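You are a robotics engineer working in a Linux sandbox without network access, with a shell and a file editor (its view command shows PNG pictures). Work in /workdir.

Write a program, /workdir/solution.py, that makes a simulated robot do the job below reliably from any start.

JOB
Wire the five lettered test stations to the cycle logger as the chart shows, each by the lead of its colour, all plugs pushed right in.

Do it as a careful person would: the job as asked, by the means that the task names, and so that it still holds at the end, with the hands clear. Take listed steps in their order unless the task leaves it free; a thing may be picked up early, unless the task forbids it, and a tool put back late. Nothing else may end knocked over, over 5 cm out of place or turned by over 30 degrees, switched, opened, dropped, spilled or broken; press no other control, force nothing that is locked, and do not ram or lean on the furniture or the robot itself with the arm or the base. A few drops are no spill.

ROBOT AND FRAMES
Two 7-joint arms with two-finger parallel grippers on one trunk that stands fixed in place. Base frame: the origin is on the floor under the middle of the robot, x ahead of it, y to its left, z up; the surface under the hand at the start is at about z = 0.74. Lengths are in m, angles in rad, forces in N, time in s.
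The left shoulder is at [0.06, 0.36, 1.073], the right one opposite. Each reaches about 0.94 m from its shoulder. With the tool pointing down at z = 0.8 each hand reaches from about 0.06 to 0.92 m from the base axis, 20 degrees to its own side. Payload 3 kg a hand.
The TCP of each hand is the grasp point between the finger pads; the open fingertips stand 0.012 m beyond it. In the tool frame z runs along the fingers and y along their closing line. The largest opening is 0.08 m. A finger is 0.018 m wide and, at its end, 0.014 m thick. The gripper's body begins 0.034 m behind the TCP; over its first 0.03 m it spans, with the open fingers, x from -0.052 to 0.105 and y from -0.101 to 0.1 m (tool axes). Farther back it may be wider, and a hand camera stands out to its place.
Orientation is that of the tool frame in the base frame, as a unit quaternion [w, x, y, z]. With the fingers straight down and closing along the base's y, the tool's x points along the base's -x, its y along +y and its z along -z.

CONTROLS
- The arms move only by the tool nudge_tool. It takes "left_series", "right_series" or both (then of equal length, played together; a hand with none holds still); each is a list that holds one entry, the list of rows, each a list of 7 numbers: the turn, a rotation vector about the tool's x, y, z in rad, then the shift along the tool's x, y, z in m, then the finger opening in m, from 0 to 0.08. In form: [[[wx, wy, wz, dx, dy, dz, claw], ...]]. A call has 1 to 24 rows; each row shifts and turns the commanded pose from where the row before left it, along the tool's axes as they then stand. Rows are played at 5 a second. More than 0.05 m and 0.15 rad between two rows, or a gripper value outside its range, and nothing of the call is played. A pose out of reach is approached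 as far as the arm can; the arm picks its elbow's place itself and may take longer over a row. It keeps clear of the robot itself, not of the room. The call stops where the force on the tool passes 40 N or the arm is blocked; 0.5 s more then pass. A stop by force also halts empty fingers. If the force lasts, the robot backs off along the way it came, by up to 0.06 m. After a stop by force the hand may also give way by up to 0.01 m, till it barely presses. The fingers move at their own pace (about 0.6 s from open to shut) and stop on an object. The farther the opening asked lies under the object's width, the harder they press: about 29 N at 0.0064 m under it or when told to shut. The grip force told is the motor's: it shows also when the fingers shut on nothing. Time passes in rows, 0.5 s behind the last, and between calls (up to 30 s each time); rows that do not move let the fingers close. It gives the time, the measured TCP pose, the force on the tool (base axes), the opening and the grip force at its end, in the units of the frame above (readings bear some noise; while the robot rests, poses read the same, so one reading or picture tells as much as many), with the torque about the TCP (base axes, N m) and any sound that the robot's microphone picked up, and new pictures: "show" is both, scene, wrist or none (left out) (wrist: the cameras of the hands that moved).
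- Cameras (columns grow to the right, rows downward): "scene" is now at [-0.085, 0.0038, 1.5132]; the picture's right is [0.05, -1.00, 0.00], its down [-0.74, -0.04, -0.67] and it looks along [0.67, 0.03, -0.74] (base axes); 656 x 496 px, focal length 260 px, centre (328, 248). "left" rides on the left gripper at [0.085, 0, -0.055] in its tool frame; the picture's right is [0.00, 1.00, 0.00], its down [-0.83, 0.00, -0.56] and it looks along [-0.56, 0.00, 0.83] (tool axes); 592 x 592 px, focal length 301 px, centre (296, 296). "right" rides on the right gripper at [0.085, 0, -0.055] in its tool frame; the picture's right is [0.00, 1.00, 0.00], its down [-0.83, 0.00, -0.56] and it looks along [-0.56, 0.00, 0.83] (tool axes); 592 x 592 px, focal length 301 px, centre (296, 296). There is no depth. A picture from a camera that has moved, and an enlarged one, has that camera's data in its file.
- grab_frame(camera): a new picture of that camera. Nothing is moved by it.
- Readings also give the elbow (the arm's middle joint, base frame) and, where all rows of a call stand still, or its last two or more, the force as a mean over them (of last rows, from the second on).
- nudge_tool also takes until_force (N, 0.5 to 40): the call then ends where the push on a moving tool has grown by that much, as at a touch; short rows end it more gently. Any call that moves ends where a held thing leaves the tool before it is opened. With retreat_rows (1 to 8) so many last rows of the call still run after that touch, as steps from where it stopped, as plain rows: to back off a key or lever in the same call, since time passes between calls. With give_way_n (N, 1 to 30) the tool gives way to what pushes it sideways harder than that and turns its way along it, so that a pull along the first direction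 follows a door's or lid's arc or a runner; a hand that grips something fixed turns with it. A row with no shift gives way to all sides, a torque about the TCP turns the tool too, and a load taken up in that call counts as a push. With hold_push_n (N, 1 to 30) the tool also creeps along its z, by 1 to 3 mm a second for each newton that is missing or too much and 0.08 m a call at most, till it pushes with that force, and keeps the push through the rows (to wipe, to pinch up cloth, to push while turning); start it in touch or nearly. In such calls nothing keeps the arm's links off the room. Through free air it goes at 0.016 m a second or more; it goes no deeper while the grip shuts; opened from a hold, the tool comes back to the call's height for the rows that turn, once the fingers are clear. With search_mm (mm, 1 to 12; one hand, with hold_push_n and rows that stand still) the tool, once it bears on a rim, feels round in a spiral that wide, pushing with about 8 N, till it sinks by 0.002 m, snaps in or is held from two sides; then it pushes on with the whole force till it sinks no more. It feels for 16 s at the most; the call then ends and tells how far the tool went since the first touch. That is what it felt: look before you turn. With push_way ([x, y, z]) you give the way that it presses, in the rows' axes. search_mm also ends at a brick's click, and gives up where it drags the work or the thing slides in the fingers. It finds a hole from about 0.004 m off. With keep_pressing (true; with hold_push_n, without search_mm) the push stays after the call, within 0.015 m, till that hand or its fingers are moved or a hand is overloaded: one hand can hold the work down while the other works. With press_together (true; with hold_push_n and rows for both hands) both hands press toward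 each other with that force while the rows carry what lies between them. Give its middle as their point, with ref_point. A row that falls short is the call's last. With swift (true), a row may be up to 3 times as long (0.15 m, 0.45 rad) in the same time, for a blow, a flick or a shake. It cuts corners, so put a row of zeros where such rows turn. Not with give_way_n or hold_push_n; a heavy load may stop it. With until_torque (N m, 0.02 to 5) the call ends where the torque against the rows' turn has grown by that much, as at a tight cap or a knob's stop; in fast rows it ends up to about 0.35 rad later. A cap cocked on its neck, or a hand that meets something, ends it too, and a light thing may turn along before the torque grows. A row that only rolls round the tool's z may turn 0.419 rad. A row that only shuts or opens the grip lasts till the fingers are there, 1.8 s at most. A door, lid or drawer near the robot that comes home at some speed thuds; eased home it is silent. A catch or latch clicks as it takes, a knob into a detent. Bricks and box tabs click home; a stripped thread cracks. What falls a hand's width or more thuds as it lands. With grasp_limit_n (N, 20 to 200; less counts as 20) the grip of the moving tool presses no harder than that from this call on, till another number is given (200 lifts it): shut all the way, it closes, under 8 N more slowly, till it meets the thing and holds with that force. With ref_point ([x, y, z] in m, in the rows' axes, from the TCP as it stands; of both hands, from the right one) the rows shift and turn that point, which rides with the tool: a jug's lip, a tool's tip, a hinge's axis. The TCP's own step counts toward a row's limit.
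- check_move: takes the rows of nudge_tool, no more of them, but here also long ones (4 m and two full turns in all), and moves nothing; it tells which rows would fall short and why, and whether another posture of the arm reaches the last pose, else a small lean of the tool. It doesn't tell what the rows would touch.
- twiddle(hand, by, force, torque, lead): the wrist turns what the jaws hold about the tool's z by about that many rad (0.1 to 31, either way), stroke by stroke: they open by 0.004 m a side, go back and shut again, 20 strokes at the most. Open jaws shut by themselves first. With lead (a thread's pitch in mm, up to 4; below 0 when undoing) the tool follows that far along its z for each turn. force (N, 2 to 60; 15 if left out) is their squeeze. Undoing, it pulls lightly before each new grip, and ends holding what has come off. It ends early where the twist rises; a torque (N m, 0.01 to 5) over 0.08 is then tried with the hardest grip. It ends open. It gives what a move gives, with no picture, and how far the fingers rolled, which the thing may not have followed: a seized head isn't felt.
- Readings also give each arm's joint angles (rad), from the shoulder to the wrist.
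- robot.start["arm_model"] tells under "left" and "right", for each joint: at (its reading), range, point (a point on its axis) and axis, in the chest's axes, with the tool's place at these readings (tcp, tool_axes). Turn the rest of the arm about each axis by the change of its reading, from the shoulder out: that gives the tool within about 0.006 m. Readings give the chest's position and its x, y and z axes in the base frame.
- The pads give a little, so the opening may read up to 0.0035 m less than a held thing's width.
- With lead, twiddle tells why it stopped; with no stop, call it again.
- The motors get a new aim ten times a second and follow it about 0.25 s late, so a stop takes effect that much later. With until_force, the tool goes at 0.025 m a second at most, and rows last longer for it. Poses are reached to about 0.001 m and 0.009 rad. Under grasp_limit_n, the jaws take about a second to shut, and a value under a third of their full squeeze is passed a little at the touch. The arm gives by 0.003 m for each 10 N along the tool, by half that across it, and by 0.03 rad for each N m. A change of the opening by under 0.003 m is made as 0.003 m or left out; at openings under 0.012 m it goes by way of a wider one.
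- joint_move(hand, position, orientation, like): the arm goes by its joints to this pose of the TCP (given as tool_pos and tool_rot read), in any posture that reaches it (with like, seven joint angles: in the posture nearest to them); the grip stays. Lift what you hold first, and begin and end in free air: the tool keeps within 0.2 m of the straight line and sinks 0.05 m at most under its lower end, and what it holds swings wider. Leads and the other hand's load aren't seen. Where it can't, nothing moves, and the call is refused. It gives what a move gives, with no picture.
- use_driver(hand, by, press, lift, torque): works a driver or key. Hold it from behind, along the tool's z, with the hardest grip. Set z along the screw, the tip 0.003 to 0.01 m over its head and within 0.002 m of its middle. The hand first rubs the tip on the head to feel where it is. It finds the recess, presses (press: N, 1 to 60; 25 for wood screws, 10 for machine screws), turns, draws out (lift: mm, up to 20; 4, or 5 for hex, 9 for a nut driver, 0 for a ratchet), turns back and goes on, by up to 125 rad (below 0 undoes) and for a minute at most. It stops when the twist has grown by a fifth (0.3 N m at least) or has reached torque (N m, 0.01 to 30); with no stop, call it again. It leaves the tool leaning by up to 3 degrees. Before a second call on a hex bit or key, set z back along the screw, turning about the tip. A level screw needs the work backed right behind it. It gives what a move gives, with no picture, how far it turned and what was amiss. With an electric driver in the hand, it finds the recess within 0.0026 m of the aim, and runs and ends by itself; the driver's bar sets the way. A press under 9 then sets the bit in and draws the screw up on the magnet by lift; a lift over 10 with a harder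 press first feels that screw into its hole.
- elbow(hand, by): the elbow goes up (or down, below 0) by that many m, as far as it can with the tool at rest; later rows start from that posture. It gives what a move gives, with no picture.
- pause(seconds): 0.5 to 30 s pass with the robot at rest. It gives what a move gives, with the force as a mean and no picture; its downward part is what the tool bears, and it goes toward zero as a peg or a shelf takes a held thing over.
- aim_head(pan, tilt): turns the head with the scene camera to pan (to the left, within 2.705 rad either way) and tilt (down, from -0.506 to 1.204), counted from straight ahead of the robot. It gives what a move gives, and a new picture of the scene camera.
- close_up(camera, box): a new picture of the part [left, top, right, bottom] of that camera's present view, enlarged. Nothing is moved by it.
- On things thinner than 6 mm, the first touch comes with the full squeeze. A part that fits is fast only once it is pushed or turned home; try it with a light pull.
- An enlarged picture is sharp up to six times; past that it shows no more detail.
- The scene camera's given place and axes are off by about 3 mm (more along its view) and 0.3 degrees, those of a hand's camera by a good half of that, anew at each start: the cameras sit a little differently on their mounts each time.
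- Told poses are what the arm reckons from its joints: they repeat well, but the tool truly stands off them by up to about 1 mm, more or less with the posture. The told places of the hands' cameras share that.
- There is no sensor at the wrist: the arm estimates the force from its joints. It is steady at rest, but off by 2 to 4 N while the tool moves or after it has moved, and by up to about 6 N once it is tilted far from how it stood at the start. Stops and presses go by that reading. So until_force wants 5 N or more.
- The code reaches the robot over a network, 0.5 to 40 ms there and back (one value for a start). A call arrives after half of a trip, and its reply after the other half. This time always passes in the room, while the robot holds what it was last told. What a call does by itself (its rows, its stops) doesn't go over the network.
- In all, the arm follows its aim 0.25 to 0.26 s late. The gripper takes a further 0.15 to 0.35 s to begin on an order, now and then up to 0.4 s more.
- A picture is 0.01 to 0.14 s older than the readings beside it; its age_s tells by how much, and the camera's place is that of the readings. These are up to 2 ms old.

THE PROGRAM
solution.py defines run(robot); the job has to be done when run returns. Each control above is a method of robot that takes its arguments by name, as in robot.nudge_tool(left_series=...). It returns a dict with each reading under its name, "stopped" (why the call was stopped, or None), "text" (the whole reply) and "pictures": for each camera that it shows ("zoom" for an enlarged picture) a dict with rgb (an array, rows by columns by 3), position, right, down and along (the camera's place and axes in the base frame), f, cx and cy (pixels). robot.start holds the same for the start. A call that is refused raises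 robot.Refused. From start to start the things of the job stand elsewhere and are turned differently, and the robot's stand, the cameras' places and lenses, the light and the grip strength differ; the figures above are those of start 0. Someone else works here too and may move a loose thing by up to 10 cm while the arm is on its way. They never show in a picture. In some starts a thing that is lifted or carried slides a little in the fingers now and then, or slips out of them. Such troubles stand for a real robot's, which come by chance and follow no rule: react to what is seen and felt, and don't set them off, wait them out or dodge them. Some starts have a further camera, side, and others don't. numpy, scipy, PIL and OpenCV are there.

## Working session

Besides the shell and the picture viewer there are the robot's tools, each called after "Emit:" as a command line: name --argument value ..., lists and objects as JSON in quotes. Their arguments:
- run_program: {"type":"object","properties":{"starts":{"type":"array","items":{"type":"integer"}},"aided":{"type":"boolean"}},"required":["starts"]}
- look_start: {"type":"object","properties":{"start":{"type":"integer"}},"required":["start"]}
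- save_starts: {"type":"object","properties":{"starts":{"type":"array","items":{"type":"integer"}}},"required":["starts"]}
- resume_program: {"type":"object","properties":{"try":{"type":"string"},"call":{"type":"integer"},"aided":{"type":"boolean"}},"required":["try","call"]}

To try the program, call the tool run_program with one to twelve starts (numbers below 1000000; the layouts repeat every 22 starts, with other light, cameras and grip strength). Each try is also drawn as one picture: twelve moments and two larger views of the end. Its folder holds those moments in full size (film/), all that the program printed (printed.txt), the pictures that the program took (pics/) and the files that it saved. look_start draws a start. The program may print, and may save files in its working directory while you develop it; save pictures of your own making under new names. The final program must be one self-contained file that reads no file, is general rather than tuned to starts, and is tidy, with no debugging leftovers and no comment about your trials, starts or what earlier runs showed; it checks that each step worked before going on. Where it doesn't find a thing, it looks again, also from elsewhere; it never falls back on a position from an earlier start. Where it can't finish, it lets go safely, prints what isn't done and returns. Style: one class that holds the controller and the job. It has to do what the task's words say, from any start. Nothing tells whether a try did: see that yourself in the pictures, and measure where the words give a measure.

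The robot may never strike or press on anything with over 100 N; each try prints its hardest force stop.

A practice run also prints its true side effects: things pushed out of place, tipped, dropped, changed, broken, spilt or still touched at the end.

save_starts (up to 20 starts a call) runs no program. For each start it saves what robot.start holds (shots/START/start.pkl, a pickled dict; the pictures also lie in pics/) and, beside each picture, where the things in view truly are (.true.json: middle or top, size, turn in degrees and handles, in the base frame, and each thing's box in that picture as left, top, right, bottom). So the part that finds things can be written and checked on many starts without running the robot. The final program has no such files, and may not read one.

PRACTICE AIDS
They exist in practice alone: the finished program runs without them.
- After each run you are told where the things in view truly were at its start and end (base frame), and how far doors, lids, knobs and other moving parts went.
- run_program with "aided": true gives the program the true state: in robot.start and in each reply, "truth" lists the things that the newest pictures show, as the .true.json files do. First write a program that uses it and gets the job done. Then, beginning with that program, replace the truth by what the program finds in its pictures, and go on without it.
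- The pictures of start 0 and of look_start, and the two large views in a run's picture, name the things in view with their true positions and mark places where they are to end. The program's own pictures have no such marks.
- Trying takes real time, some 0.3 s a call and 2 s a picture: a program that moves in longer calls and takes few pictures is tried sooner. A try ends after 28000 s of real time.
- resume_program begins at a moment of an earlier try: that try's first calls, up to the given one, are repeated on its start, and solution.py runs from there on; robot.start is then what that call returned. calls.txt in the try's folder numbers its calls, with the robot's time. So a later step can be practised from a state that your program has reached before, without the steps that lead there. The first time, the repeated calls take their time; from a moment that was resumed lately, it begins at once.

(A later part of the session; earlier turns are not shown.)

Emit:
run_program --starts '[0,1,2,3,4,5,6,7,8,9,10,11]' --aided true

```text
start 0: the program ran to its end; ended at 3 s after 7 calls; force stops 0; side effects: none; picture: runs/009_start0/film.png
truly, at the start (base frame, m): yellow test lead middle [0.536, 0.291, 0.743]; yellow plug middle [0.642, 0.316, 0.747], turned -89.0 degrees; yellow plug middle [0.637, 0.261, 0.747], turned -92.0 degrees; red test lead middle [0.474, 0.408, 0.742]; red plug middle [0.571, 0.454, 0.747], turned -78.0 degrees; red plug middle [0.582, 0.4, 0.747], turned -82.0 degrees; white test lead middle [0.532, -0.027, 0.743]; white plug middle [0.631, 0.014, 0.747], turned -83.0 degrees; white plug middle [0.638, -0.042, 0.747], turned -83.0 degrees; blue test lead middle [0.563, 0.142, 0.743]; blue plug middle [0.671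, 0.137, 0.747], turned -108.0 degrees; blue plug middle [0.654, 0.084, 0.747], turned -108.0 degrees; orange test lead middle [0.435, -0.248, 0.735]; orange plug middle [0.527, -0.194, 0.747], turned -75.0 degrees; orange plug middle [0.541, -0.248, 0.747], turned -75.0 degrees
truly, at the end (base frame, m): yellow test lead middle [0.536, 0.291, 0.743]; yellow plug middle [0.642, 0.316, 0.747], turned -89.0 degrees; yellow plug middle [0.637, 0.261, 0.747], turned -92.0 degrees; red test lead middle [0.474, 0.408, 0.742]; red plug middle [0.571, 0.454, 0.747], turned -78.0 degrees; red plug middle [0.582, 0.4, 0.747], turned -82.0 degrees; white test lead middle [0.532, -0.027, 0.743]; white plug middle [0.631, 0.014, 0.747], turned -83.0 degrees; white plug middle [0.638, -0.042, 0.747], turned -83.0 degrees; blue test lead middle [0.563, 0.142, 0.743]; blue plug middle [0.671, 0.137, 0.747], turned -108.0 degrees; blue plug middle [0.654, 0.084, 0.747], turned -108.0 degrees; orange test lead middle [0.435, -0.248, 0.735]; orange plug middle [0.527, -0.194, 0.747], turned -75.0 degrees; orange plug middle [0.541, -0.248, 0.747], turned -75.0 degrees
[0.0001, 0.0004, 1.0729], "chest axes": [[1.0, 0.0, -0.0001], [0.0, 1.0, -0.0001], [0.0001, 0.0001, 1.0]], "head pan, tilt": [0.049, 0.833], "truth": [{"name": "yellow test lead", "centre": [0.536, 0.291, 0.743], "corners": [[0.552, 0.353, 0.742], [0.486, 0.322, 0.742], [0.521, 0.224, 0.742], [0.61, 0.262, 0.747]], "top_z": 0.747}, {"name": "yellow plug", "centre": [0.642, 0.316, 0.747], "size": [0.014, 0.014, 0.058], "yaw": -89.0, "tilt": 90, "foot_top_z": [0.74, 0.754]}, {"name": "yellow plug", "centre": [0.637, 0.261, 0.747], "size": [0.014, 0.014, 0.058], "yaw": -92.0, "tilt": 90, "foot_top_z": [0.74, 0.754]}, {"name":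 "red test lead", "centre": [0.474, 0.408, 0.742], "corners": [[0.544, 0.449, 0.747], [0.424, 0.45, 0.739], [0.448, 0.348, 0.741], [0.555, 0.396, 0.747]], "top_z": 0.747}, {"name": "red plug", "centre": [0.571, 0.454, 0.747], "size": [0.014, 0.014, 0.058], "yaw": -78.0, "tilt": 90, "foot_top_z": [0.74, 0.754]}, {"name": "red plug", "centre": [0.582, 0.4, 0.747], "size": [0.014, 0.014, 0.058], "yaw": -82.0, "tilt": 90, "foot_top_z": [0.74, 0.754]}, {"name": "white test lead", "centre": [0.532, -0.027, 0.743], "corners": [[0.604, 0.01, 0.747], [0.485, 0.012, 0.742], [0.503, -0.085, 0.742], [0.611, -0.045, 0.747]], "top_z": 0.747}, {"name": "white plug", "centre": [0.631, 0.014, 0.747], "size": [0.014, 0.014, 0.058], "yaw": -83.0, "tilt": 90, "foot_top_z": [0.74, 0.754]}, {"name": "white plug", "centre": [0.638, -0.042, 0.747], "size": [0.014, 0.014, 0.058], "yaw": -83.0, "tilt": 90, "foot_top_z": [0.74, 0.754]}, {"name": "blue test lead", "centre": [0.563, 0.142, 0.743], "corners": [[0.549, 0.207, 0.742], [0.513, 0.096, 0.742], [0.628, 0.092, 0.747], [0.645, 0.145, 0.747]], "top_z": 0.747}, {"name": "blue plug", "centre": [0.671, 0.137, 0.747], "size": [0.014, 0.014, 0.058], "yaw": -108.0, "tilt": 90, "foot_top_z": [0.74, 0.754]}, {"name": "blue plug", "centre": [0.654, 0.084, 0.747], "size": [0.014, 0.014, 0.058], "yaw": -108.0, "tilt": 90, "foot_top_z": [0.74, 0.754]}, {"name": "orange test lead", "centre": [0.435, -0.248, 0.735], "corners": [[0.43, -0.182, 0.737], [0.38, -0.234, 0.721], [0.441, -0.317, 0.738], [0.515, -0.255, 0.747]], "top_z": 0.747}, {"name": "orange plug", "centre": [0.527, -0.194, 0.747], "size": [0.014, 0.014, 0.058], "yaw": -75.0, "tilt": 90, "foot_top_z": [0.74, 0.754]}, {"name": "orange plug", "centre": [0.541, -0.248, 0.747], "size": [0.014, 0.014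, 0.058], "yaw": -75.0, "tilt": 90, "foot_top_z": [0.74, 0.755]}]}

start 1: the program ran to its end; ended at 3 s after 7 calls; force stops 0; side effects: none; picture: runs/009_start1/film.png
truly, at the start (base frame, m): yellow test lead middle [0.553, 0.126, 0.743]; yellow plug middle [0.656, 0.157, 0.747], turned -88.0 degrees; yellow plug middle [0.657, 0.101, 0.747], turned -88.0 degrees; red test lead middle [0.476, 0.322, 0.742]; red plug middle [0.573, 0.277, 0.747], turned -130.0 degrees; red plug middle [0.537, 0.234, 0.747], turned -130.0 degrees; white test lead middle [0.52, -0.193, 0.743]; white plug middle [0.626, -0.2, 0.747], turned -110.0 degrees; white plug middle [0.61, -0.257, 0.747], turned -110.0 degrees; blue test lead middle [0.558, -0.077, 0.744]; blue plug middle [0.651, -0.026, 0.747], turned -74.0 degrees; blue plug middle [0.666, -0.081, 0.747], turned -76.0 degrees; orange test lead middle [0.593, -0.416, 0.743]; orange plug middle [0.699, -0.397, 0.747], turned -95.0 degrees; orange plug middle [0.694, -0.453, 0.747], turned -95.0 degrees
truly, at the end (base frame, m): yellow test lead middle [0.553, 0.126, 0.743]; yellow plug middle [0.656, 0.157, 0.747], turned -88.0 degrees; yellow plug middle [0.657, 0.101, 0.747], turned -88.0 degrees; red test lead middle [0.476, 0.322, 0.742]; red plug middle [0.573, 0.277, 0.747], turned -130.0 degrees; red plug middle [0.537, 0.234, 0.747], turned -130.0 degrees; white test lead middle [0.52, -0.193, 0.743]; white plug middle [0.626, -0.2, 0.747], turned -110.0 degrees; white plug middle [0.61, -0.257, 0.747], turned -110.0 degrees; blue test lead middle [0.558, -0.077, 0.744]; blue plug middle [0.651, -0.026, 0.747], turned -74.0 degrees; blue plug middle [0.666, -0.081, 0.747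], turned -76.0 degrees; orange test lead middle [0.593, -0.416, 0.743]; orange plug middle [0.699, -0.397, 0.747], turned -95.0 degrees; orange plug middle [0.694, -0.453, 0.747], turned -95.0 degrees
: [-0.0002, 0.0002, 1.0733], "chest axes": [[1.0, 0.0, 0.0], [0.0, 1.0, 0.0], [0.0, 0.0, 1.0]], "head pan, tilt": [-0.028, 0.806], "truth": [{"name": "yellow test lead", "centre": [0.553, 0.126, 0.743], "corners": [[0.564, 0.192, 0.742], [0.501, 0.153, 0.742], [0.544, 0.057, 0.742], [0.63, 0.1, 0.747]], "top_z": 0.747}, {"name": "yellow plug", "centre": [0.656, 0.157, 0.747], "size": [0.014, 0.014, 0.058], "yaw": -88.0, "tilt": 90, "foot_top_z": [0.74, 0.754]}, {"name": "yellow plug", "centre": [0.657, 0.101, 0.747], "size": [0.014, 0.014, 0.058], "yaw": -88.0, "tilt": 90, "foot_top_z": [0.74, 0.754]}, {"name": "red test lead", "centre": [0.476, 0.322, 0.742], "corners": [[0.482, 0.388, 0.742], [0.413, 0.309, 0.739], [0.517, 0.251, 0.747], [0.552, 0.294, 0.747]], "top_z": 0.747}, {"name": "red plug", "centre": [0.573, 0.277, 0.747], "size": [0.014, 0.014, 0.058], "yaw": -130.0, "tilt": 90, "foot_top_z": [0.74, 0.754]}, {"name": "red plug", "centre": [0.537, 0.234, 0.747], "size": [0.014, 0.014, 0.058], "yaw": -130.0, "tilt": 90, "foot_top_z": [0.74, 0.754]}, {"name": "white test lead", "centre": [0.52, -0.193, 0.743], "corners": [[0.495, -0.136, 0.742], [0.47, -0.232, 0.742], [0.584, -0.248, 0.747], [0.601, -0.19, 0.747]], "top_z": 0.747}, {"name": "white plug", "centre": [0.626, -0.2, 0.747], "size": [0.014, 0.014, 0.058], "yaw": -110.0, "tilt": 90, "foot_top_z": [0.739, 0.755]}, {"name": "white plug", "centre": [0.61, -0.257, 0.747], "size": [0.014, 0.014, 0.058], "yaw": -110.0, "tilt": 90, "foot_top_z": [0.74, 0.754]}, {"name": "blue test lead", "centre": [0.558, -0.077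, 0.744], "corners": [[0.625, -0.034, 0.747], [0.511, -0.029, 0.743], [0.538, -0.141, 0.745], [0.64, -0.087, 0.747]], "top_z": 0.748}, {"name": "blue plug", "centre": [0.651, -0.026, 0.747], "size": [0.014, 0.014, 0.058], "yaw": -74.0, "tilt": 90, "foot_top_z": [0.74, 0.754]}, {"name": "blue plug", "centre": [0.666, -0.081, 0.747], "size": [0.014, 0.014, 0.058], "yaw": -76.0, "tilt": 90, "foot_top_z": [0.74, 0.754]}, {"name": "orange test lead", "centre": [0.593, -0.416, 0.743], "corners": [[0.612, -0.352, 0.742], [0.545, -0.383, 0.742], [0.576, -0.483, 0.742], [0.667, -0.451, 0.747]], "top_z": 0.747}, {"name": "orange plug", "centre": [0.699, -0.397, 0.747], "size": [0.014, 0.014, 0.058], "yaw": -95.0, "tilt": 90, "foot_top_z": [0.74, 0.754]}, {"name": "orange plug", "centre": [0.694, -0.453, 0.747], "size": [0.014, 0.014, 0.058], "yaw": -95.0, "tilt": 90, "foot_top_z": [0.74, 0.754]}]}

start 2: the program ran to its end; ended at 3 s after 7 calls; force stops 0; side effects: none; picture: runs/009_start2/film.png
truly, at the start (base frame, m): yellow test lead middle [0.599, 0.108, 0.744]; yellow plug middle [0.68, 0.181, 0.747], turned -63.0 degrees; yellow plug middle [0.706, 0.122, 0.748], turned -68.0 degrees; red test lead middle [0.505, 0.32, 0.74]; red plug middle [0.611, 0.323, 0.747], turned -104.0 degrees; red plug middle [0.598, 0.269, 0.747], turned -104.0 degrees; white test lead middle [0.554, -0.226, 0.743]; white plug middle [0.617, -0.14, 0.747], turned -55.0 degrees; white plug middle [0.653, -0.184, 0.747], turned -51.0 degrees; blue test lead middle [0.619, 0.026, 0.744]; blue plug middle [0.722, -0.004, 0.747], turned -123.0 degrees; blue plug middle [0.693, -0.052, 0.747], turned -122.0 degrees; orange test lead middle [0.538, -0.26, 0.742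]; orange plug middle [0.64, -0.29, 0.747], turned -120.0 degrees; orange plug middle [0.612, -0.339, 0.747], turned -121.0 degrees
truly, at the end (base frame, m): yellow test lead middle [0.599, 0.108, 0.744]; yellow plug middle [0.68, 0.181, 0.747], turned -63.0 degrees; yellow plug middle [0.706, 0.122, 0.748], turned -68.0 degrees; red test lead middle [0.505, 0.32, 0.74]; red plug middle [0.611, 0.323, 0.747], turned -104.0 degrees; red plug middle [0.598, 0.269, 0.747], turned -104.0 degrees; white test lead middle [0.554, -0.226, 0.743]; white plug middle [0.617, -0.14, 0.747], turned -55.0 degrees; white plug middle [0.653, -0.184, 0.747], turned -51.0 degrees; blue test lead middle [0.619, 0.026, 0.744]; blue plug middle [0.722, -0.004, 0.747], turned -123.0 degrees; blue plug middle [0.693, -0.052, 0.747], turned -122.0 degrees; orange test lead middle [0.538, -0.26, 0.742]; orange plug middle [0.64, -0.29, 0.747], turned -120.0 degrees; orange plug middle [0.612, -0.339, 0.747], turned -121.0 degrees
ion": [0.0, -0.0001, 1.073], "chest axes": [[1.0, 0.0, -0.0002], [0.0, 1.0, 0.0], [0.0002, 0.0, 1.0]], "head pan, tilt": [0.038, 0.792], "truth": [{"name": "yellow test lead", "centre": [0.599, 0.108, 0.744], "corners": [[0.583, 0.173, 0.742], [0.54, 0.113, 0.742], [0.611, 0.04, 0.743], [0.681, 0.112, 0.749]], "top_z": 0.749}, {"name": "yellow plug", "centre": [0.68, 0.181, 0.747], "size": [0.014, 0.014, 0.058], "yaw": -63.0, "tilt": 90, "foot_top_z": [0.74, 0.754]}, {"name": "yellow plug", "centre": [0.706, 0.122, 0.748], "size": [0.014, 0.014, 0.058], "yaw": -68.0, "tilt": 88, "foot_top_z": [0.739, 0.756]}, {"name": "red test lead", "centre": [0.505, 0.32, 0.74], "corners": [[0.481, 0.383, 0.738], [0.456, 0.277, 0.734], [0.572, 0.275, 0.747], [0.585, 0.329, 0.747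]], "top_z": 0.747}, {"name": "red plug", "centre": [0.611, 0.323, 0.747], "size": [0.014, 0.014, 0.058], "yaw": -104.0, "tilt": 90, "foot_top_z": [0.74, 0.754]}, {"name": "red plug", "centre": [0.598, 0.269, 0.747], "size": [0.014, 0.014, 0.058], "yaw": -104.0, "tilt": 90, "foot_top_z": [0.74, 0.754]}, {"name": "white test lead", "centre": [0.554, -0.226, 0.743], "corners": [[0.595, -0.156, 0.747], [0.494, -0.211, 0.744], [0.56, -0.29, 0.742], [0.632, -0.201, 0.747]], "top_z": 0.747}, {"name": "white plug", "centre": [0.617, -0.14, 0.747], "size": [0.014, 0.014, 0.058], "yaw": -55.0, "tilt": 90, "foot_top_z": [0.74, 0.754]}, {"name": "white plug", "centre": [0.653, -0.184, 0.747], "size": [0.014, 0.014, 0.058], "yaw": -51.0, "tilt": 90, "foot_top_z": [0.74, 0.754]}, {"name": "blue test lead", "centre": [0.619, 0.026, 0.744], "corners": [[0.619, 0.092, 0.743], [0.558, -0.002, 0.744], [0.67, -0.037, 0.747], [0.7, 0.011, 0.747]], "top_z": 0.747}, {"name": "blue plug", "centre": [0.722, -0.004, 0.747], "size": [0.014, 0.014, 0.058], "yaw": -123.0, "tilt": 90, "foot_top_z": [0.74, 0.754]}, {"name": "blue plug", "centre": [0.693, -0.052, 0.747], "size": [0.014, 0.014, 0.058], "yaw": -122.0, "tilt": 90, "foot_top_z": [0.74, 0.754]}, {"name": "orange test lead", "centre": [0.538, -0.26, 0.742], "corners": [[0.51, -0.207, 0.742], [0.493, -0.311, 0.741], [0.589, -0.325, 0.747], [0.583, -0.212, 0.742]], "top_z": 0.747}, {"name": "orange plug", "centre": [0.64, -0.29, 0.747], "size": [0.014, 0.014, 0.058], "yaw": -120.0, "tilt": 90, "foot_top_z": [0.74, 0.754]}, {"name": "orange plug", "centre": [0.612, -0.339, 0.747], "size": [0.014, 0.014, 0.058], "yaw": -121.0, "tilt": 90, "foot_top_z": [0.74, 0.754]}]}

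start 3: the program ran to its end; ended at 3 s after 7 calls; force stops 0; side effects: none; picture: runs/009_start3/film.png
truly, at the start (base frame, m): yellow test lead middle [0.512, 0.171, 0.743]; yellow plug middle [0.619, 0.174, 0.747], turned -103.0 degrees; yellow plug middle [0.606, 0.119, 0.747], turned -103.0 degrees; red test lead middle [0.56, 0.418, 0.743]; red plug middle [0.664, 0.395, 0.747], turned -117.0 degrees; red plug middle [0.639, 0.345, 0.747], turned -117.0 degrees; white test lead middle [0.504, -0.131, 0.745]; white plug middle [0.609, -0.11, 0.747], turned -95.0 degrees; white plug middle [0.606, -0.168, 0.748], turned -95.0 degrees; blue test lead middle [0.521, -0.031, 0.743]; blue plug middle [0.593, 0.048, 0.747], turned -58.0 degrees; blue plug middle [0.623, 0.0, 0.747], turned -58.0 degrees; orange test lead middle [0.525, -0.198, 0.744]; orange plug middle [0.624, -0.239, 0.747], turned -127.0 degrees; orange plug middle [0.593, -0.282, 0.747], turned -127.0 degrees
truly, at the end (base frame, m): yellow test lead middle [0.512, 0.171, 0.743]; yellow plug middle [0.619, 0.174, 0.747], turned -103.0 degrees; yellow plug middle [0.606, 0.119, 0.747], turned -103.0 degrees; red test lead middle [0.56, 0.418, 0.743]; red plug middle [0.664, 0.395, 0.747], turned -117.0 degrees; red plug middle [0.639, 0.345, 0.747], turned -117.0 degrees; white test lead middle [0.504, -0.131, 0.745]; white plug middle [0.609, -0.11, 0.747], turned -95.0 degrees; white plug middle [0.606, -0.168, 0.748], turned -95.0 degrees; blue test lead middle [0.521, -0.031, 0.743]; blue plug middle [0.593, 0.048, 0.747], turned -58.0 degrees; blue plug middle [0.623, 0.0, 0.747], turned -58.0 degrees; orange test lead middle [0.525, -0.198, 0.744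]; orange plug middle [0.624, -0.239, 0.747], turned -127.0 degrees; orange plug middle [0.593, -0.282, 0.747], turned -127.0 degrees
02, -0.0, 1.0731], "chest axes": [[1.0, 0.0, -0.0001], [0.0, 1.0, 0.0], [0.0001, 0.0, 1.0]], "head pan, tilt": [0.106, 0.819], "truth": [{"name": "yellow test lead", "centre": [0.512, 0.171, 0.743], "corners": [[0.539, 0.231, 0.742], [0.469, 0.21, 0.742], [0.485, 0.107, 0.742], [0.58, 0.126, 0.747]], "top_z": 0.747}, {"name": "yellow plug", "centre": [0.619, 0.174, 0.747], "size": [0.014, 0.014, 0.058], "yaw": -103.0, "tilt": 90, "foot_top_z": [0.74, 0.754]}, {"name": "yellow plug", "centre": [0.606, 0.119, 0.747], "size": [0.014, 0.014, 0.058], "yaw": -103.0, "tilt": 90, "foot_top_z": [0.74, 0.754]}, {"name": "red test lead", "centre": [0.56, 0.418, 0.743], "corners": [[0.552, 0.484, 0.742], [0.503, 0.387, 0.742], [0.615, 0.358, 0.747], [0.641, 0.407, 0.747]], "top_z": 0.747}, {"name": "red plug", "centre": [0.664, 0.395, 0.747], "size": [0.014, 0.014, 0.058], "yaw": -117.0, "tilt": 90, "foot_top_z": [0.74, 0.754]}, {"name": "red plug", "centre": [0.639, 0.345, 0.747], "size": [0.014, 0.014, 0.058], "yaw": -117.0, "tilt": 90, "foot_top_z": [0.74, 0.754]}, {"name": "white test lead", "centre": [0.504, -0.131, 0.745], "corners": [[0.465, -0.084, 0.745], [0.465, -0.182, 0.742], [0.579, -0.166, 0.748], [0.582, -0.108, 0.748]], "top_z": 0.748}, {"name": "white plug", "centre": [0.609, -0.11, 0.747], "size": [0.014, 0.014, 0.058], "yaw": -95.0, "tilt": 89, "foot_top_z": [0.739, 0.756]}, {"name": "white plug", "centre": [0.606, -0.168, 0.748], "size": [0.014, 0.014, 0.058], "yaw": -95.0, "tilt": 88, "foot_top_z": [0.739, 0.756]}, {"name": "blue test lead", "centre": [0.521, -0.031, 0.743], "corners": [[0.571, 0.033, 0.747], [0.461, -0.001, 0.742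], [0.523, -0.099, 0.742], [0.601, -0.014, 0.747]], "top_z": 0.747}, {"name": "blue plug", "centre": [0.593, 0.048, 0.747], "size": [0.014, 0.014, 0.058], "yaw": -58.0, "tilt": 90, "foot_top_z": [0.74, 0.754]}, {"name": "blue plug", "centre": [0.623, 0.0, 0.747], "size": [0.014, 0.014, 0.058], "yaw": -58.0, "tilt": 90, "foot_top_z": [0.74, 0.754]}, {"name": "orange test lead", "centre": [0.525, -0.198, 0.744], "corners": [[0.501, -0.144, 0.744], [0.473, -0.241, 0.744], [0.571, -0.265, 0.747], [0.573, -0.155, 0.742]], "top_z": 0.747}, {"name": "orange plug", "centre": [0.624, -0.239, 0.747], "size": [0.014, 0.014, 0.058], "yaw": -127.0, "tilt": 90, "foot_top_z": [0.74, 0.754]}, {"name": "orange plug", "centre": [0.593, -0.282, 0.747], "size": [0.014, 0.014, 0.058], "yaw": -127.0, "tilt": 90, "foot_top_z": [0.74, 0.754]}]}

start 4: the program ran to its end; ended at 3 s after 7 calls; force stops 0; side effects: none; picture: runs/009_start4/film.png
truly, at the start (base frame, m): yellow test lead middle [0.538, 0.272, 0.744]; yellow plug middle [0.621, 0.338, 0.747], turned -67.0 degrees; yellow plug middle [0.644, 0.288, 0.747], turned -67.0 degrees; red test lead middle [0.631, 0.461, 0.743]; red plug middle [0.708, 0.536, 0.747], turned -61.0 degrees; red plug middle [0.735, 0.487, 0.747], turned -61.0 degrees; white test lead middle [0.484, -0.06, 0.742]; white plug middle [0.571, 0.003, 0.747], turned -69.0 degrees; white plug middle [0.591, -0.05, 0.747], turned -69.0 degrees; blue test lead middle [0.566, 0.181, 0.744]; blue plug middle [0.669, 0.211, 0.747], turned -89.0 degrees; blue plug middle [0.67, 0.155, 0.747], turned -89.0 degrees; orange test lead middle [0.645, -0.221, 0.743]; orange plug middle [0.751, -0.211, 0.747], turned -100.0 degrees; orange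 plug middle [0.742, -0.266, 0.747], turned -100.0 degrees
truly, at the end (base frame, m): yellow test lead middle [0.538, 0.272, 0.744]; yellow plug middle [0.621, 0.338, 0.747], turned -67.0 degrees; yellow plug middle [0.644, 0.288, 0.747], turned -67.0 degrees; red test lead middle [0.631, 0.461, 0.743]; red plug middle [0.708, 0.536, 0.747], turned -61.0 degrees; red plug middle [0.735, 0.487, 0.747], turned -61.0 degrees; white test lead middle [0.484, -0.06, 0.742]; white plug middle [0.571, 0.003, 0.747], turned -69.0 degrees; white plug middle [0.591, -0.05, 0.747], turned -69.0 degrees; blue test lead middle [0.566, 0.181, 0.744]; blue plug middle [0.669, 0.211, 0.747], turned -89.0 degrees; blue plug middle [0.67, 0.155, 0.747], turned -89.0 degrees; orange test lead middle [0.645, -0.221, 0.743]; orange plug middle [0.751, -0.211, 0.747], turned -100.0 degrees; orange plug middle [0.742, -0.266, 0.747], turned -100.0 degrees
tion": [-0.0001, -0.0002, 1.0731], "chest axes": [[1.0, 0.0, 0.0], [0.0, 1.0, 0.0], [0.0, 0.0, 1.0]], "head pan, tilt": [0.091, 0.819], "truth": [{"name": "yellow test lead", "centre": [0.538, 0.272, 0.744], "corners": [[0.523, 0.336, 0.742], [0.479, 0.277, 0.742], [0.555, 0.205, 0.745], [0.619, 0.278, 0.747]], "top_z": 0.747}, {"name": "yellow plug", "centre": [0.621, 0.338, 0.747], "size": [0.014, 0.014, 0.058], "yaw": -67.0, "tilt": 90, "foot_top_z": [0.74, 0.754]}, {"name": "yellow plug", "centre": [0.644, 0.288, 0.747], "size": [0.014, 0.014, 0.058], "yaw": -67.0, "tilt": 90, "foot_top_z": [0.739, 0.755]}, {"name": "red test lead", "centre": [0.631, 0.461, 0.743], "corners": [[0.684, 0.523, 0.747], [0.572, 0.491, 0.742], [0.626, 0.396, 0.742], [0.712, 0.474, 0.747]], "top_z": 0.747}, {"name": "red plug", "centre": [0.708, 0.536, 0.747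], "size": [0.014, 0.014, 0.058], "yaw": -61.0, "tilt": 90, "foot_top_z": [0.74, 0.754]}, {"name": "red plug", "centre": [0.735, 0.487, 0.747], "size": [0.014, 0.014, 0.058], "yaw": -61.0, "tilt": 90, "foot_top_z": [0.74, 0.754]}, {"name": "white test lead", "centre": [0.484, -0.06, 0.742], "corners": [[0.545, -0.007, 0.747], [0.431, -0.029, 0.74], [0.47, -0.123, 0.742], [0.565, -0.059, 0.747]], "top_z": 0.747}, {"name": "white plug", "centre": [0.571, 0.003, 0.747], "size": [0.014, 0.014, 0.058], "yaw": -69.0, "tilt": 90, "foot_top_z": [0.74, 0.754]}, {"name": "white plug", "centre": [0.591, -0.05, 0.747], "size": [0.014, 0.014, 0.058], "yaw": -69.0, "tilt": 90, "foot_top_z": [0.74, 0.754]}, {"name": "blue test lead", "centre": [0.566, 0.181, 0.744], "corners": [[0.642, 0.211, 0.747], [0.531, 0.237, 0.745], [0.529, 0.125, 0.742], [0.643, 0.155, 0.747]], "top_z": 0.747}, {"name": "blue plug", "centre": [0.669, 0.211, 0.747], "size": [0.014, 0.014, 0.058], "yaw": -89.0, "tilt": 90, "foot_top_z": [0.74, 0.754]}, {"name": "blue plug", "centre": [0.67, 0.155, 0.747], "size": [0.014, 0.014, 0.058], "yaw": -89.0, "tilt": 90, "foot_top_z": [0.74, 0.754]}, {"name": "orange test lead", "centre": [0.645, -0.221, 0.743], "corners": [[0.669, -0.159, 0.742], [0.599, -0.184, 0.742], [0.622, -0.287, 0.742], [0.715, -0.262, 0.747]], "top_z": 0.747}, {"name": "orange plug", "centre": [0.751, -0.211, 0.747], "size": [0.014, 0.014, 0.058], "yaw": -100.0, "tilt": 90, "foot_top_z": [0.74, 0.754]}, {"name": "orange plug", "centre": [0.742, -0.266, 0.747], "size": [0.014, 0.014, 0.058], "yaw": -100.0, "tilt": 90, "foot_top_z": [0.74, 0.754]}]}

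start 5: the program ran to its end; ended at 3 s after 7 calls; force stops 0; side effects: none; picture: runs/009_start5/film.png
truly, at the start (base frame, m): yellow test lead middle [0.542, 0.097, 0.744]; yellow plug middle [0.632, 0.158, 0.747], turned -66.0 degrees; yellow plug middle [0.647, 0.105, 0.747], turned -73.0 degrees; red test lead middle [0.517, 0.431, 0.743]; red plug middle [0.624, 0.436, 0.747], turned -102.0 degrees; red plug middle [0.612, 0.381, 0.747], turned -102.0 degrees; white test lead middle [0.572, -0.082, 0.744]; white plug middle [0.677, -0.095, 0.747], turned -112.0 degrees; white plug middle [0.66, -0.145, 0.747], turned -112.0 degrees; blue test lead middle [0.551, 0.01, 0.744]; blue plug middle [0.653, 0.049, 0.747], turned -81.0 degrees; blue plug middle [0.66, -0.022, 0.747], turned -94.0 degrees; orange test lead middle [0.629, -0.308, 0.743]; orange plug middle [0.731, -0.341, 0.747], turned -123.0 degrees; orange plug middle [0.701, -0.388, 0.747], turned -123.0 degrees
truly, at the end (base frame, m): yellow test lead middle [0.542, 0.097, 0.744]; yellow plug middle [0.632, 0.158, 0.747], turned -66.0 degrees; yellow plug middle [0.647, 0.105, 0.747], turned -73.0 degrees; red test lead middle [0.517, 0.431, 0.743]; red plug middle [0.624, 0.436, 0.747], turned -102.0 degrees; red plug middle [0.612, 0.381, 0.747], turned -102.0 degrees; white test lead middle [0.572, -0.082, 0.744]; white plug middle [0.677, -0.095, 0.747], turned -112.0 degrees; white plug middle [0.66, -0.145, 0.747], turned -112.0 degrees; blue test lead middle [0.551, 0.01, 0.744]; blue plug middle [0.653, 0.049, 0.747], turned -81.0 degrees; blue plug middle [0.66, -0.022, 0.747], turned -94.0 degrees; orange test lead middle [0.629, -0.308, 0.743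]; orange plug middle [0.731, -0.341, 0.747], turned -123.0 degrees; orange plug middle [0.701, -0.388, 0.747], turned -123.0 degrees
[-0.0001, 0.0, 1.0729], "chest axes": [[1.0, 0.0, -0.0001], [0.0, 1.0, 0.0], [0.0001, 0.0, 1.0]], "head pan, tilt": [0.075, 0.784], "truth": [{"name": "yellow test lead", "centre": [0.542, 0.097, 0.744], "corners": [[0.535, 0.16, 0.742], [0.483, 0.107, 0.744], [0.546, 0.03, 0.744], [0.621, 0.097, 0.747]], "top_z": 0.747}, {"name": "yellow plug", "centre": [0.632, 0.158, 0.747], "size": [0.014, 0.014, 0.058], "yaw": -66.0, "tilt": 90, "foot_top_z": [0.74, 0.754]}, {"name": "yellow plug", "centre": [0.647, 0.105, 0.747], "size": [0.014, 0.014, 0.058], "yaw": -73.0, "tilt": 90, "foot_top_z": [0.74, 0.754]}, {"name": "red test lead", "centre": [0.517, 0.431, 0.743], "corners": [[0.492, 0.492, 0.742], [0.47, 0.386, 0.742], [0.585, 0.387, 0.747], [0.598, 0.441, 0.747]], "top_z": 0.747}, {"name": "red plug", "centre": [0.624, 0.436, 0.747], "size": [0.014, 0.014, 0.058], "yaw": -102.0, "tilt": 90, "foot_top_z": [0.74, 0.754]}, {"name": "red plug", "centre": [0.612, 0.381, 0.747], "size": [0.014, 0.014, 0.058], "yaw": -102.0, "tilt": 90, "foot_top_z": [0.74, 0.754]}, {"name": "white test lead", "centre": [0.572, -0.082, 0.744], "corners": [[0.549, -0.025, 0.745], [0.521, -0.119, 0.743], [0.635, -0.135, 0.747], [0.652, -0.084, 0.747]], "top_z": 0.747}, {"name": "white plug", "centre": [0.677, -0.095, 0.747], "size": [0.014, 0.014, 0.058], "yaw": -112.0, "tilt": 90, "foot_top_z": [0.74, 0.754]}, {"name": "white plug", "centre": [0.66, -0.145, 0.747], "size": [0.014, 0.014, 0.058], "yaw": -112.0, "tilt": 90, "foot_top_z": [0.74, 0.754]}, {"name": "blue test lead", "centre": [0.551, 0.01, 0.744], "corners": [[0.626, 0.045, 0.747], [0.513, 0.067, 0.743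], [0.52, -0.049, 0.742], [0.633, -0.02, 0.748]], "top_z": 0.748}, {"name": "blue plug", "centre": [0.653, 0.049, 0.747], "size": [0.014, 0.014, 0.058], "yaw": -81.0, "tilt": 90, "foot_top_z": [0.739, 0.755]}, {"name": "blue plug", "centre": [0.66, -0.022, 0.747], "size": [0.014, 0.014, 0.058], "yaw": -94.0, "tilt": 88, "foot_top_z": [0.74, 0.755]}, {"name": "orange test lead", "centre": [0.629, -0.308, 0.743], "corners": [[0.601, -0.256, 0.742], [0.582, -0.359, 0.742], [0.678, -0.373, 0.747], [0.675, -0.26, 0.742]], "top_z": 0.747}, {"name": "orange plug", "centre": [0.731, -0.341, 0.747], "size": [0.014, 0.014, 0.058], "yaw": -123.0, "tilt": 90, "foot_top_z": [0.74, 0.754]}, {"name": "orange plug", "centre": [0.701, -0.388, 0.747], "size": [0.014, 0.014, 0.058], "yaw": -123.0, "tilt": 90, "foot_top_z": [0.74, 0.754]}]}

start 6: the program ran to its end; ended at 3 s after 7 calls; force stops 0; side effects: none; picture: runs/009_start6/film.png
truly, at the start (base frame, m): yellow test lead middle [0.592, 0.282, 0.743]; yellow plug middle [0.699, 0.244, 0.747], turned -119.0 degrees; yellow plug middle [0.655, 0.202, 0.747], turned -125.0 degrees; red test lead middle [0.639, 0.441, 0.743]; red plug middle [0.746, 0.45, 0.747], turned -100.0 degrees; red plug middle [0.736, 0.395, 0.747], turned -100.0 degrees; white test lead middle [0.523, -0.128, 0.742]; white plug middle [0.611, -0.066, 0.747], turned -70.0 degrees; white plug middle [0.629, -0.119, 0.747], turned -69.0 degrees; blue test lead middle [0.578, 0.134, 0.743]; blue plug middle [0.686, 0.135, 0.747], turned -102.0 degrees; blue plug middle [0.67, 0.08, 0.747], turned -107.0 degrees; orange test lead middle [0.572, -0.218, 0.743]; orange plug middle [0.678, -0.206, 0.747], turned -98.0 degrees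; orange plug middle [0.669, -0.262, 0.747], turned -99.0 degrees
truly, at the end (base frame, m): yellow test lead middle [0.592, 0.282, 0.743]; yellow plug middle [0.699, 0.244, 0.747], turned -119.0 degrees; yellow plug middle [0.655, 0.202, 0.747], turned -125.0 degrees; red test lead middle [0.639, 0.441, 0.743]; red plug middle [0.746, 0.45, 0.747], turned -100.0 degrees; red plug middle [0.736, 0.395, 0.747], turned -100.0 degrees; white test lead middle [0.523, -0.128, 0.742]; white plug middle [0.611, -0.066, 0.747], turned -70.0 degrees; white plug middle [0.629, -0.119, 0.747], turned -69.0 degrees; blue test lead middle [0.578, 0.134, 0.743]; blue plug middle [0.686, 0.135, 0.747], turned -102.0 degrees; blue plug middle [0.67, 0.08, 0.747], turned -107.0 degrees; orange test lead middle [0.572, -0.218, 0.743]; orange plug middle [0.678, -0.206, 0.747], turned -98.0 degrees; orange plug middle [0.669, -0.262, 0.747], turned -99.0 degrees
1, 1.0731], "chest axes": [[1.0, -0.0001, -0.0002], [0.0001, 1.0, -0.0002], [0.0002, 0.0002, 1.0]], "head pan, tilt": [0.148, 0.803], "truth": [{"name": "yellow test lead", "centre": [0.592, 0.282, 0.743], "corners": [[0.606, 0.343, 0.742], [0.532, 0.277, 0.742], [0.633, 0.217, 0.747], [0.675, 0.258, 0.747]], "top_z": 0.747}, {"name": "yellow plug", "centre": [0.699, 0.244, 0.747], "size": [0.014, 0.014, 0.058], "yaw": -119.0, "tilt": 90, "foot_top_z": [0.74, 0.754]}, {"name": "yellow plug", "centre": [0.655, 0.202, 0.747], "size": [0.014, 0.014, 0.058], "yaw": -125.0, "tilt": 90, "foot_top_z": [0.74, 0.754]}, {"name": "red test lead", "centre": [0.639, 0.441, 0.743], "corners": [[0.611, 0.501, 0.742], [0.591, 0.398, 0.742], [0.709, 0.4, 0.747], [0.719, 0.455, 0.747]], "top_z": 0.747}, {"name": "red plug", "centre": [0.746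, 0.45, 0.747], "size": [0.014, 0.014, 0.058], "yaw": -100.0, "tilt": 90, "foot_top_z": [0.74, 0.754]}, {"name": "red plug", "centre": [0.736, 0.395, 0.747], "size": [0.014, 0.014, 0.058], "yaw": -100.0, "tilt": 90, "foot_top_z": [0.74, 0.754]}, {"name": "white test lead", "centre": [0.523, -0.128, 0.742], "corners": [[0.586, -0.075, 0.747], [0.472, -0.095, 0.736], [0.503, -0.189, 0.742], [0.603, -0.128, 0.747]], "top_z": 0.749}, {"name": "white plug", "centre": [0.611, -0.066, 0.747], "size": [0.014, 0.014, 0.058], "yaw": -70.0, "tilt": 90, "foot_top_z": [0.74, 0.754]}, {"name": "white plug", "centre": [0.629, -0.119, 0.747], "size": [0.014, 0.014, 0.058], "yaw": -69.0, "tilt": 90, "foot_top_z": [0.739, 0.756]}, {"name": "blue test lead", "centre": [0.578, 0.134, 0.743], "corners": [[0.56, 0.198, 0.742], [0.526, 0.091, 0.742], [0.644, 0.088, 0.747], [0.66, 0.141, 0.747]], "top_z": 0.747}, {"name": "blue plug", "centre": [0.686, 0.135, 0.747], "size": [0.014, 0.014, 0.058], "yaw": -102.0, "tilt": 90, "foot_top_z": [0.74, 0.754]}, {"name": "blue plug", "centre": [0.67, 0.08, 0.747], "size": [0.014, 0.014, 0.058], "yaw": -107.0, "tilt": 90, "foot_top_z": [0.74, 0.754]}, {"name": "orange test lead", "centre": [0.572, -0.218, 0.743], "corners": [[0.594, -0.156, 0.742], [0.525, -0.182, 0.742], [0.55, -0.284, 0.742], [0.643, -0.257, 0.747]], "top_z": 0.747}, {"name": "orange plug", "centre": [0.678, -0.206, 0.747], "size": [0.014, 0.014, 0.058], "yaw": -98.0, "tilt": 90, "foot_top_z": [0.74, 0.754]}, {"name": "orange plug", "centre": [0.669, -0.262, 0.747], "size": [0.014, 0.014, 0.058], "yaw": -99.0, "tilt": 90, "foot_top_z": [0.74, 0.754]}]}

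start 7: the program ran to its end; ended at 3 s after 7 calls; force stops 0; side effects: none; picture: runs/009_start7/film.png
truly, at the start (base frame, m): yellow test lead middle [0.514, 0.172, 0.743]; yellow plug middle [0.616, 0.204, 0.747], turned -88.0 degrees; yellow plug middle [0.618, 0.148, 0.747], turned -88.0 degrees; red test lead middle [0.584, 0.345, 0.743]; red plug middle [0.657, 0.423, 0.747], turned -58.0 degrees; red plug middle [0.687, 0.375, 0.747], turned -58.0 degrees; white test lead middle [0.497, -0.157, 0.743]; white plug middle [0.595, -0.11, 0.747], turned -78.0 degrees; white plug middle [0.604, -0.167, 0.747], turned -83.0 degrees; blue test lead middle [0.518, -0.025, 0.743]; blue plug middle [0.599, 0.042, 0.747], turned -63.0 degrees; blue plug middle [0.626, -0.008, 0.747], turned -68.0 degrees; orange test lead middle [0.526, -0.381, 0.743]; orange plug middle [0.605, -0.31, 0.747], turned -63.0 degrees; orange plug middle [0.63, -0.36, 0.747], turned -63.0 degrees
truly, at the end (base frame, m): yellow test lead middle [0.514, 0.172, 0.743]; yellow plug middle [0.616, 0.204, 0.747], turned -88.0 degrees; yellow plug middle [0.618, 0.148, 0.747], turned -88.0 degrees; red test lead middle [0.584, 0.345, 0.743]; red plug middle [0.657, 0.423, 0.747], turned -58.0 degrees; red plug middle [0.687, 0.375, 0.747], turned -58.0 degrees; white test lead middle [0.497, -0.157, 0.743]; white plug middle [0.595, -0.11, 0.747], turned -78.0 degrees; white plug middle [0.604, -0.167, 0.747], turned -83.0 degrees; blue test lead middle [0.518, -0.025, 0.743]; blue plug middle [0.599, 0.042, 0.747], turned -63.0 degrees; blue plug middle [0.626, -0.008, 0.747], turned -68.0 degrees; orange test lead middle [0.526, -0.381, 0.743]; orange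 plug middle [0.605, -0.31, 0.747], turned -63.0 degrees; orange plug middle [0.63, -0.36, 0.747], turned -63.0 degrees
": [0.0002, 0.0, 1.0729], "chest axes": [[1.0, 0.0, -0.0002], [0.0, 1.0, 0.0], [0.0002, 0.0, 1.0]], "head pan, tilt": [-0.049, 0.812], "truth": [{"name": "yellow test lead", "centre": [0.514, 0.172, 0.743], "corners": [[0.524, 0.237, 0.742], [0.461, 0.198, 0.742], [0.505, 0.103, 0.742], [0.591, 0.147, 0.747]], "top_z": 0.747}, {"name": "yellow plug", "centre": [0.616, 0.204, 0.747], "size": [0.014, 0.014, 0.058], "yaw": -88.0, "tilt": 90, "foot_top_z": [0.74, 0.754]}, {"name": "yellow plug", "centre": [0.618, 0.148, 0.747], "size": [0.014, 0.014, 0.058], "yaw": -88.0, "tilt": 90, "foot_top_z": [0.74, 0.754]}, {"name": "red test lead", "centre": [0.584, 0.345, 0.743], "corners": [[0.634, 0.409, 0.747], [0.523, 0.372, 0.742], [0.576, 0.281, 0.742], [0.664, 0.361, 0.747]], "top_z": 0.747}, {"name": "red plug", "centre": [0.657, 0.423, 0.747], "size": [0.014, 0.014, 0.058], "yaw": -58.0, "tilt": 90, "foot_top_z": [0.74, 0.754]}, {"name": "red plug", "centre": [0.687, 0.375, 0.747], "size": [0.014, 0.014, 0.058], "yaw": -58.0, "tilt": 90, "foot_top_z": [0.74, 0.754]}, {"name": "white test lead", "centre": [0.497, -0.157, 0.743], "corners": [[0.569, -0.116, 0.747], [0.449, -0.121, 0.742], [0.467, -0.213, 0.742], [0.577, -0.17, 0.747]], "top_z": 0.747}, {"name": "white plug", "centre": [0.595, -0.11, 0.747], "size": [0.014, 0.014, 0.058], "yaw": -78.0, "tilt": 90, "foot_top_z": [0.74, 0.754]}, {"name": "white plug", "centre": [0.604, -0.167, 0.747], "size": [0.014, 0.014, 0.058], "yaw": -83.0, "tilt": 90, "foot_top_z": [0.74, 0.754]}, {"name": "blue test lead", "centre": [0.518, -0.025, 0.743], "corners": [[0.575, 0.03, 0.747], [0.461, 0.009, 0.742], [0.511, -0.091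, 0.742], [0.601, -0.018, 0.747]], "top_z": 0.747}, {"name": "blue plug", "centre": [0.599, 0.042, 0.747], "size": [0.014, 0.014, 0.058], "yaw": -63.0, "tilt": 90, "foot_top_z": [0.74, 0.754]}, {"name": "blue plug", "centre": [0.626, -0.008, 0.747], "size": [0.014, 0.014, 0.058], "yaw": -68.0, "tilt": 90, "foot_top_z": [0.74, 0.754]}, {"name": "orange test lead", "centre": [0.526, -0.381, 0.743], "corners": [[0.508, -0.317, 0.742], [0.467, -0.379, 0.742], [0.546, -0.448, 0.742], [0.606, -0.372, 0.747]], "top_z": 0.747}, {"name": "orange plug", "centre": [0.605, -0.31, 0.747], "size": [0.014, 0.014, 0.058], "yaw": -63.0, "tilt": 90, "foot_top_z": [0.74, 0.754]}, {"name": "orange plug", "centre": [0.63, -0.36, 0.747], "size": [0.014, 0.014, 0.058], "yaw": -63.0, "tilt": 90, "foot_top_z": [0.74, 0.754]}]}

start 8: the program ran to its end; ended at 3 s after 7 calls; force stops 0; side effects: none; picture: runs/009_start8/film.png
truly, at the start (base frame, m): yellow test lead middle [0.495, 0.147, 0.743]; yellow plug middle [0.598, 0.173, 0.747], turned -91.0 degrees; yellow plug middle [0.597, 0.117, 0.747], turned -91.0 degrees; red test lead middle [0.67, 0.439, 0.743]; red plug middle [0.77, 0.399, 0.747], turned -127.0 degrees; red plug middle [0.736, 0.354, 0.747], turned -127.0 degrees; white test lead middle [0.561, -0.182, 0.743]; white plug middle [0.664, -0.153, 0.748], turned -90.0 degrees; white plug middle [0.664, -0.209, 0.747], turned -89.0 degrees; blue test lead middle [0.562, -0.096, 0.744]; blue plug middle [0.653, -0.038, 0.747], turned -73.0 degrees; blue plug middle [0.669, -0.091, 0.747], turned -73.0 degrees; orange test lead middle [0.645, -0.42, 0.743]; orange plug middle [0.742, -0.374, 0.747], turned -80.0 degrees; orange plug middle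 [0.751, -0.43, 0.747], turned -80.0 degrees
truly, at the end (base frame, m): yellow test lead middle [0.495, 0.147, 0.743]; yellow plug middle [0.598, 0.173, 0.747], turned -91.0 degrees; yellow plug middle [0.597, 0.117, 0.747], turned -91.0 degrees; red test lead middle [0.67, 0.439, 0.743]; red plug middle [0.77, 0.399, 0.747], turned -127.0 degrees; red plug middle [0.736, 0.354, 0.747], turned -127.0 degrees; white test lead middle [0.561, -0.182, 0.743]; white plug middle [0.664, -0.153, 0.748], turned -90.0 degrees; white plug middle [0.664, -0.209, 0.747], turned -89.0 degrees; blue test lead middle [0.562, -0.096, 0.744]; blue plug middle [0.653, -0.038, 0.747], turned -73.0 degrees; blue plug middle [0.669, -0.091, 0.747], turned -73.0 degrees; orange test lead middle [0.645, -0.42, 0.743]; orange plug middle [0.742, -0.374, 0.747], turned -80.0 degrees; orange plug middle [0.751, -0.43, 0.747], turned -80.0 degrees
-0.0, 1.0731], "chest axes": [[1.0, 0.0001, 0.0], [-0.0001, 1.0, 0.0001], [0.0, -0.0001, 1.0]], "head pan, tilt": [-0.007, 0.86], "truth": [{"name": "yellow test lead", "centre": [0.495, 0.147, 0.743], "corners": [[0.509, 0.212, 0.742], [0.444, 0.177, 0.742], [0.481, 0.079, 0.742], [0.57, 0.117, 0.747]], "top_z": 0.747}, {"name": "yellow plug", "centre": [0.598, 0.173, 0.747], "size": [0.014, 0.014, 0.058], "yaw": -91.0, "tilt": 90, "foot_top_z": [0.74, 0.754]}, {"name": "yellow plug", "centre": [0.597, 0.117, 0.747], "size": [0.014, 0.014, 0.058], "yaw": -91.0, "tilt": 90, "foot_top_z": [0.74, 0.754]}, {"name": "red test lead", "centre": [0.67, 0.439, 0.743], "corners": [[0.673, 0.505, 0.742], [0.608, 0.423, 0.742], [0.714, 0.371, 0.747], [0.748, 0.415, 0.747]], "top_z": 0.747}, {"name": "red plug", "centre": [0.77, 0.399, 0.747], "size": [0.014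, 0.014, 0.058], "yaw": -127.0, "tilt": 90, "foot_top_z": [0.74, 0.754]}, {"name": "red plug", "centre": [0.736, 0.354, 0.747], "size": [0.014, 0.014, 0.058], "yaw": -127.0, "tilt": 90, "foot_top_z": [0.74, 0.754]}, {"name": "white test lead", "centre": [0.561, -0.182, 0.743], "corners": [[0.637, -0.153, 0.749], [0.522, -0.133, 0.742], [0.522, -0.232, 0.742], [0.637, -0.209, 0.747]], "top_z": 0.749}, {"name": "white plug", "centre": [0.664, -0.153, 0.748], "size": [0.014, 0.014, 0.058], "yaw": -90.0, "tilt": 88, "foot_top_z": [0.739, 0.756]}, {"name": "white plug", "centre": [0.664, -0.209, 0.747], "size": [0.014, 0.014, 0.058], "yaw": -89.0, "tilt": 90, "foot_top_z": [0.74, 0.754]}, {"name": "blue test lead", "centre": [0.562, -0.096, 0.744], "corners": [[0.627, -0.046, 0.747], [0.512, -0.051, 0.743], [0.547, -0.162, 0.745], [0.643, -0.099, 0.747]], "top_z": 0.747}, {"name": "blue plug", "centre": [0.653, -0.038, 0.747], "size": [0.014, 0.014, 0.058], "yaw": -73.0, "tilt": 90, "foot_top_z": [0.74, 0.754]}, {"name": "blue plug", "centre": [0.669, -0.091, 0.747], "size": [0.014, 0.014, 0.058], "yaw": -73.0, "tilt": 90, "foot_top_z": [0.74, 0.754]}, {"name": "orange test lead", "centre": [0.645, -0.42, 0.743], "corners": [[0.646, -0.353, 0.742], [0.589, -0.4, 0.742], [0.645, -0.489, 0.742], [0.725, -0.434, 0.747]], "top_z": 0.747}, {"name": "orange plug", "centre": [0.742, -0.374, 0.747], "size": [0.014, 0.014, 0.058], "yaw": -80.0, "tilt": 90, "foot_top_z": [0.74, 0.754]}, {"name": "orange plug", "centre": [0.751, -0.43, 0.747], "size": [0.014, 0.014, 0.058], "yaw": -80.0, "tilt": 90, "foot_top_z": [0.74, 0.754]}]}

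start 9: the program ran to its end; ended at 3 s after 7 calls; force stops 0; side effects: none; picture: runs/009_start9/film.png
truly, at the start (base frame, m): yellow test lead middle [0.526, 0.186, 0.743]; yellow plug middle [0.633, 0.182, 0.747], turned -107.0 degrees; yellow plug middle [0.616, 0.128, 0.747], turned -107.0 degrees; red test lead middle [0.423, 0.324, 0.731]; red plug middle [0.526, 0.348, 0.747], turned -92.0 degrees; red plug middle [0.524, 0.293, 0.747], turned -92.0 degrees; white test lead middle [0.539, -0.105, 0.744]; white plug middle [0.638, -0.063, 0.747], turned -79.0 degrees; white plug middle [0.645, -0.117, 0.747], turned -82.0 degrees; blue test lead middle [0.564, -0.01, 0.743]; blue plug middle [0.658, 0.042, 0.747], turned -76.0 degrees; blue plug middle [0.671, -0.012, 0.747], turned -76.0 degrees; orange test lead middle [0.664, -0.317, 0.743]; orange plug middle [0.766, -0.286, 0.747], turned -88.0 degrees; orange plug middle [0.768, -0.342, 0.747], turned -88.0 degrees
truly, at the end (base frame, m): yellow test lead middle [0.526, 0.186, 0.743]; yellow plug middle [0.633, 0.182, 0.747], turned -107.0 degrees; yellow plug middle [0.616, 0.128, 0.747], turned -107.0 degrees; red test lead middle [0.423, 0.324, 0.731]; red plug middle [0.526, 0.348, 0.747], turned -92.0 degrees; red plug middle [0.524, 0.293, 0.747], turned -92.0 degrees; white test lead middle [0.539, -0.105, 0.744]; white plug middle [0.638, -0.063, 0.747], turned -79.0 degrees; white plug middle [0.645, -0.117, 0.747], turned -82.0 degrees; blue test lead middle [0.564, -0.01, 0.743]; blue plug middle [0.658, 0.042, 0.747], turned -76.0 degrees; orange test lead middle [0.664, -0.317, 0.743]; orange plug middle [0.766, -0.286, 0.747], turned -88.0 degrees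; orange plug middle [0.768, -0.342, 0.747], turned -88.0 degrees
0.0001, 1.0731], "chest axes": [[1.0, 0.0, -0.0002], [0.0, 1.0, 0.0001], [0.0002, -0.0001, 1.0]], "head pan, tilt": [0.091, 0.82], "truth": [{"name": "yellow test lead", "centre": [0.526, 0.186, 0.743], "corners": [[0.558, 0.245, 0.742], [0.486, 0.229, 0.742], [0.494, 0.124, 0.742], [0.59, 0.137, 0.747]], "top_z": 0.747}, {"name": "yellow plug", "centre": [0.633, 0.182, 0.747], "size": [0.014, 0.014, 0.058], "yaw": -107.0, "tilt": 90, "foot_top_z": [0.74, 0.754]}, {"name": "yellow plug", "centre": [0.616, 0.128, 0.747], "size": [0.014, 0.014, 0.058], "yaw": -107.0, "tilt": 90, "foot_top_z": [0.74, 0.754]}, {"name": "red test lead", "centre": [0.423, 0.324, 0.731], "corners": [[0.388, 0.38, 0.722], [0.386, 0.272, 0.721], [0.497, 0.294, 0.747], [0.499, 0.349, 0.747]], "top_z": 0.747}, {"name": "red plug", "centre": [0.526, 0.348, 0.747], "size": [0.014, 0.014, 0.058], "yaw": -92.0, "tilt": 90, "foot_top_z": [0.74, 0.754]}, {"name": "red plug", "centre": [0.524, 0.293, 0.747], "size": [0.014, 0.014, 0.058], "yaw": -92.0, "tilt": 90, "foot_top_z": [0.74, 0.754]}, {"name": "white test lead", "centre": [0.539, -0.105, 0.744], "corners": [[0.611, -0.068, 0.748], [0.491, -0.067, 0.745], [0.507, -0.16, 0.742], [0.618, -0.121, 0.747]], "top_z": 0.748}, {"name": "white plug", "centre": [0.638, -0.063, 0.747], "size": [0.014, 0.014, 0.058], "yaw": -79.0, "tilt": 89, "foot_top_z": [0.74, 0.755]}, {"name": "white plug", "centre": [0.645, -0.117, 0.747], "size": [0.014, 0.014, 0.058], "yaw": -82.0, "tilt": 90, "foot_top_z": [0.74, 0.754]}, {"name": "blue test lead", "centre": [0.564, -0.01, 0.743], "corners": [[0.631, 0.036, 0.747], [0.517, 0.038, 0.742], [0.545, -0.075, 0.742], [0.645, -0.019, 0.747]], "top_z": 0.747},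 {"name": "blue plug", "centre": [0.658, 0.042, 0.747], "size": [0.014, 0.014, 0.058], "yaw": -76.0, "tilt": 90, "foot_top_z": [0.74, 0.754]}, {"name": "blue plug", "centre": [0.671, -0.012, 0.747], "size": [0.014, 0.014, 0.058], "yaw": -76.0, "tilt": 90, "foot_top_z": [0.74, 0.754]}, {"name": "orange test lead", "centre": [0.664, -0.317, 0.743], "corners": [[0.674, -0.251, 0.742], [0.612, -0.289, 0.742], [0.654, -0.385, 0.742], [0.741, -0.342, 0.747]], "top_z": 0.747}, {"name": "orange plug", "centre": [0.766, -0.286, 0.747], "size": [0.014, 0.014, 0.058], "yaw": -88.0, "tilt": 90, "foot_top_z": [0.74, 0.754]}, {"name": "orange plug", "centre": [0.768, -0.342, 0.747], "size": [0.014, 0.014, 0.058], "yaw": -88.0, "tilt": 90, "foot_top_z": [0.74, 0.754]}]}

start 10: the program ran to its end; ended at 3 s after 7 calls; force stops 0; side effects: none; picture: runs/009_start10/film.png
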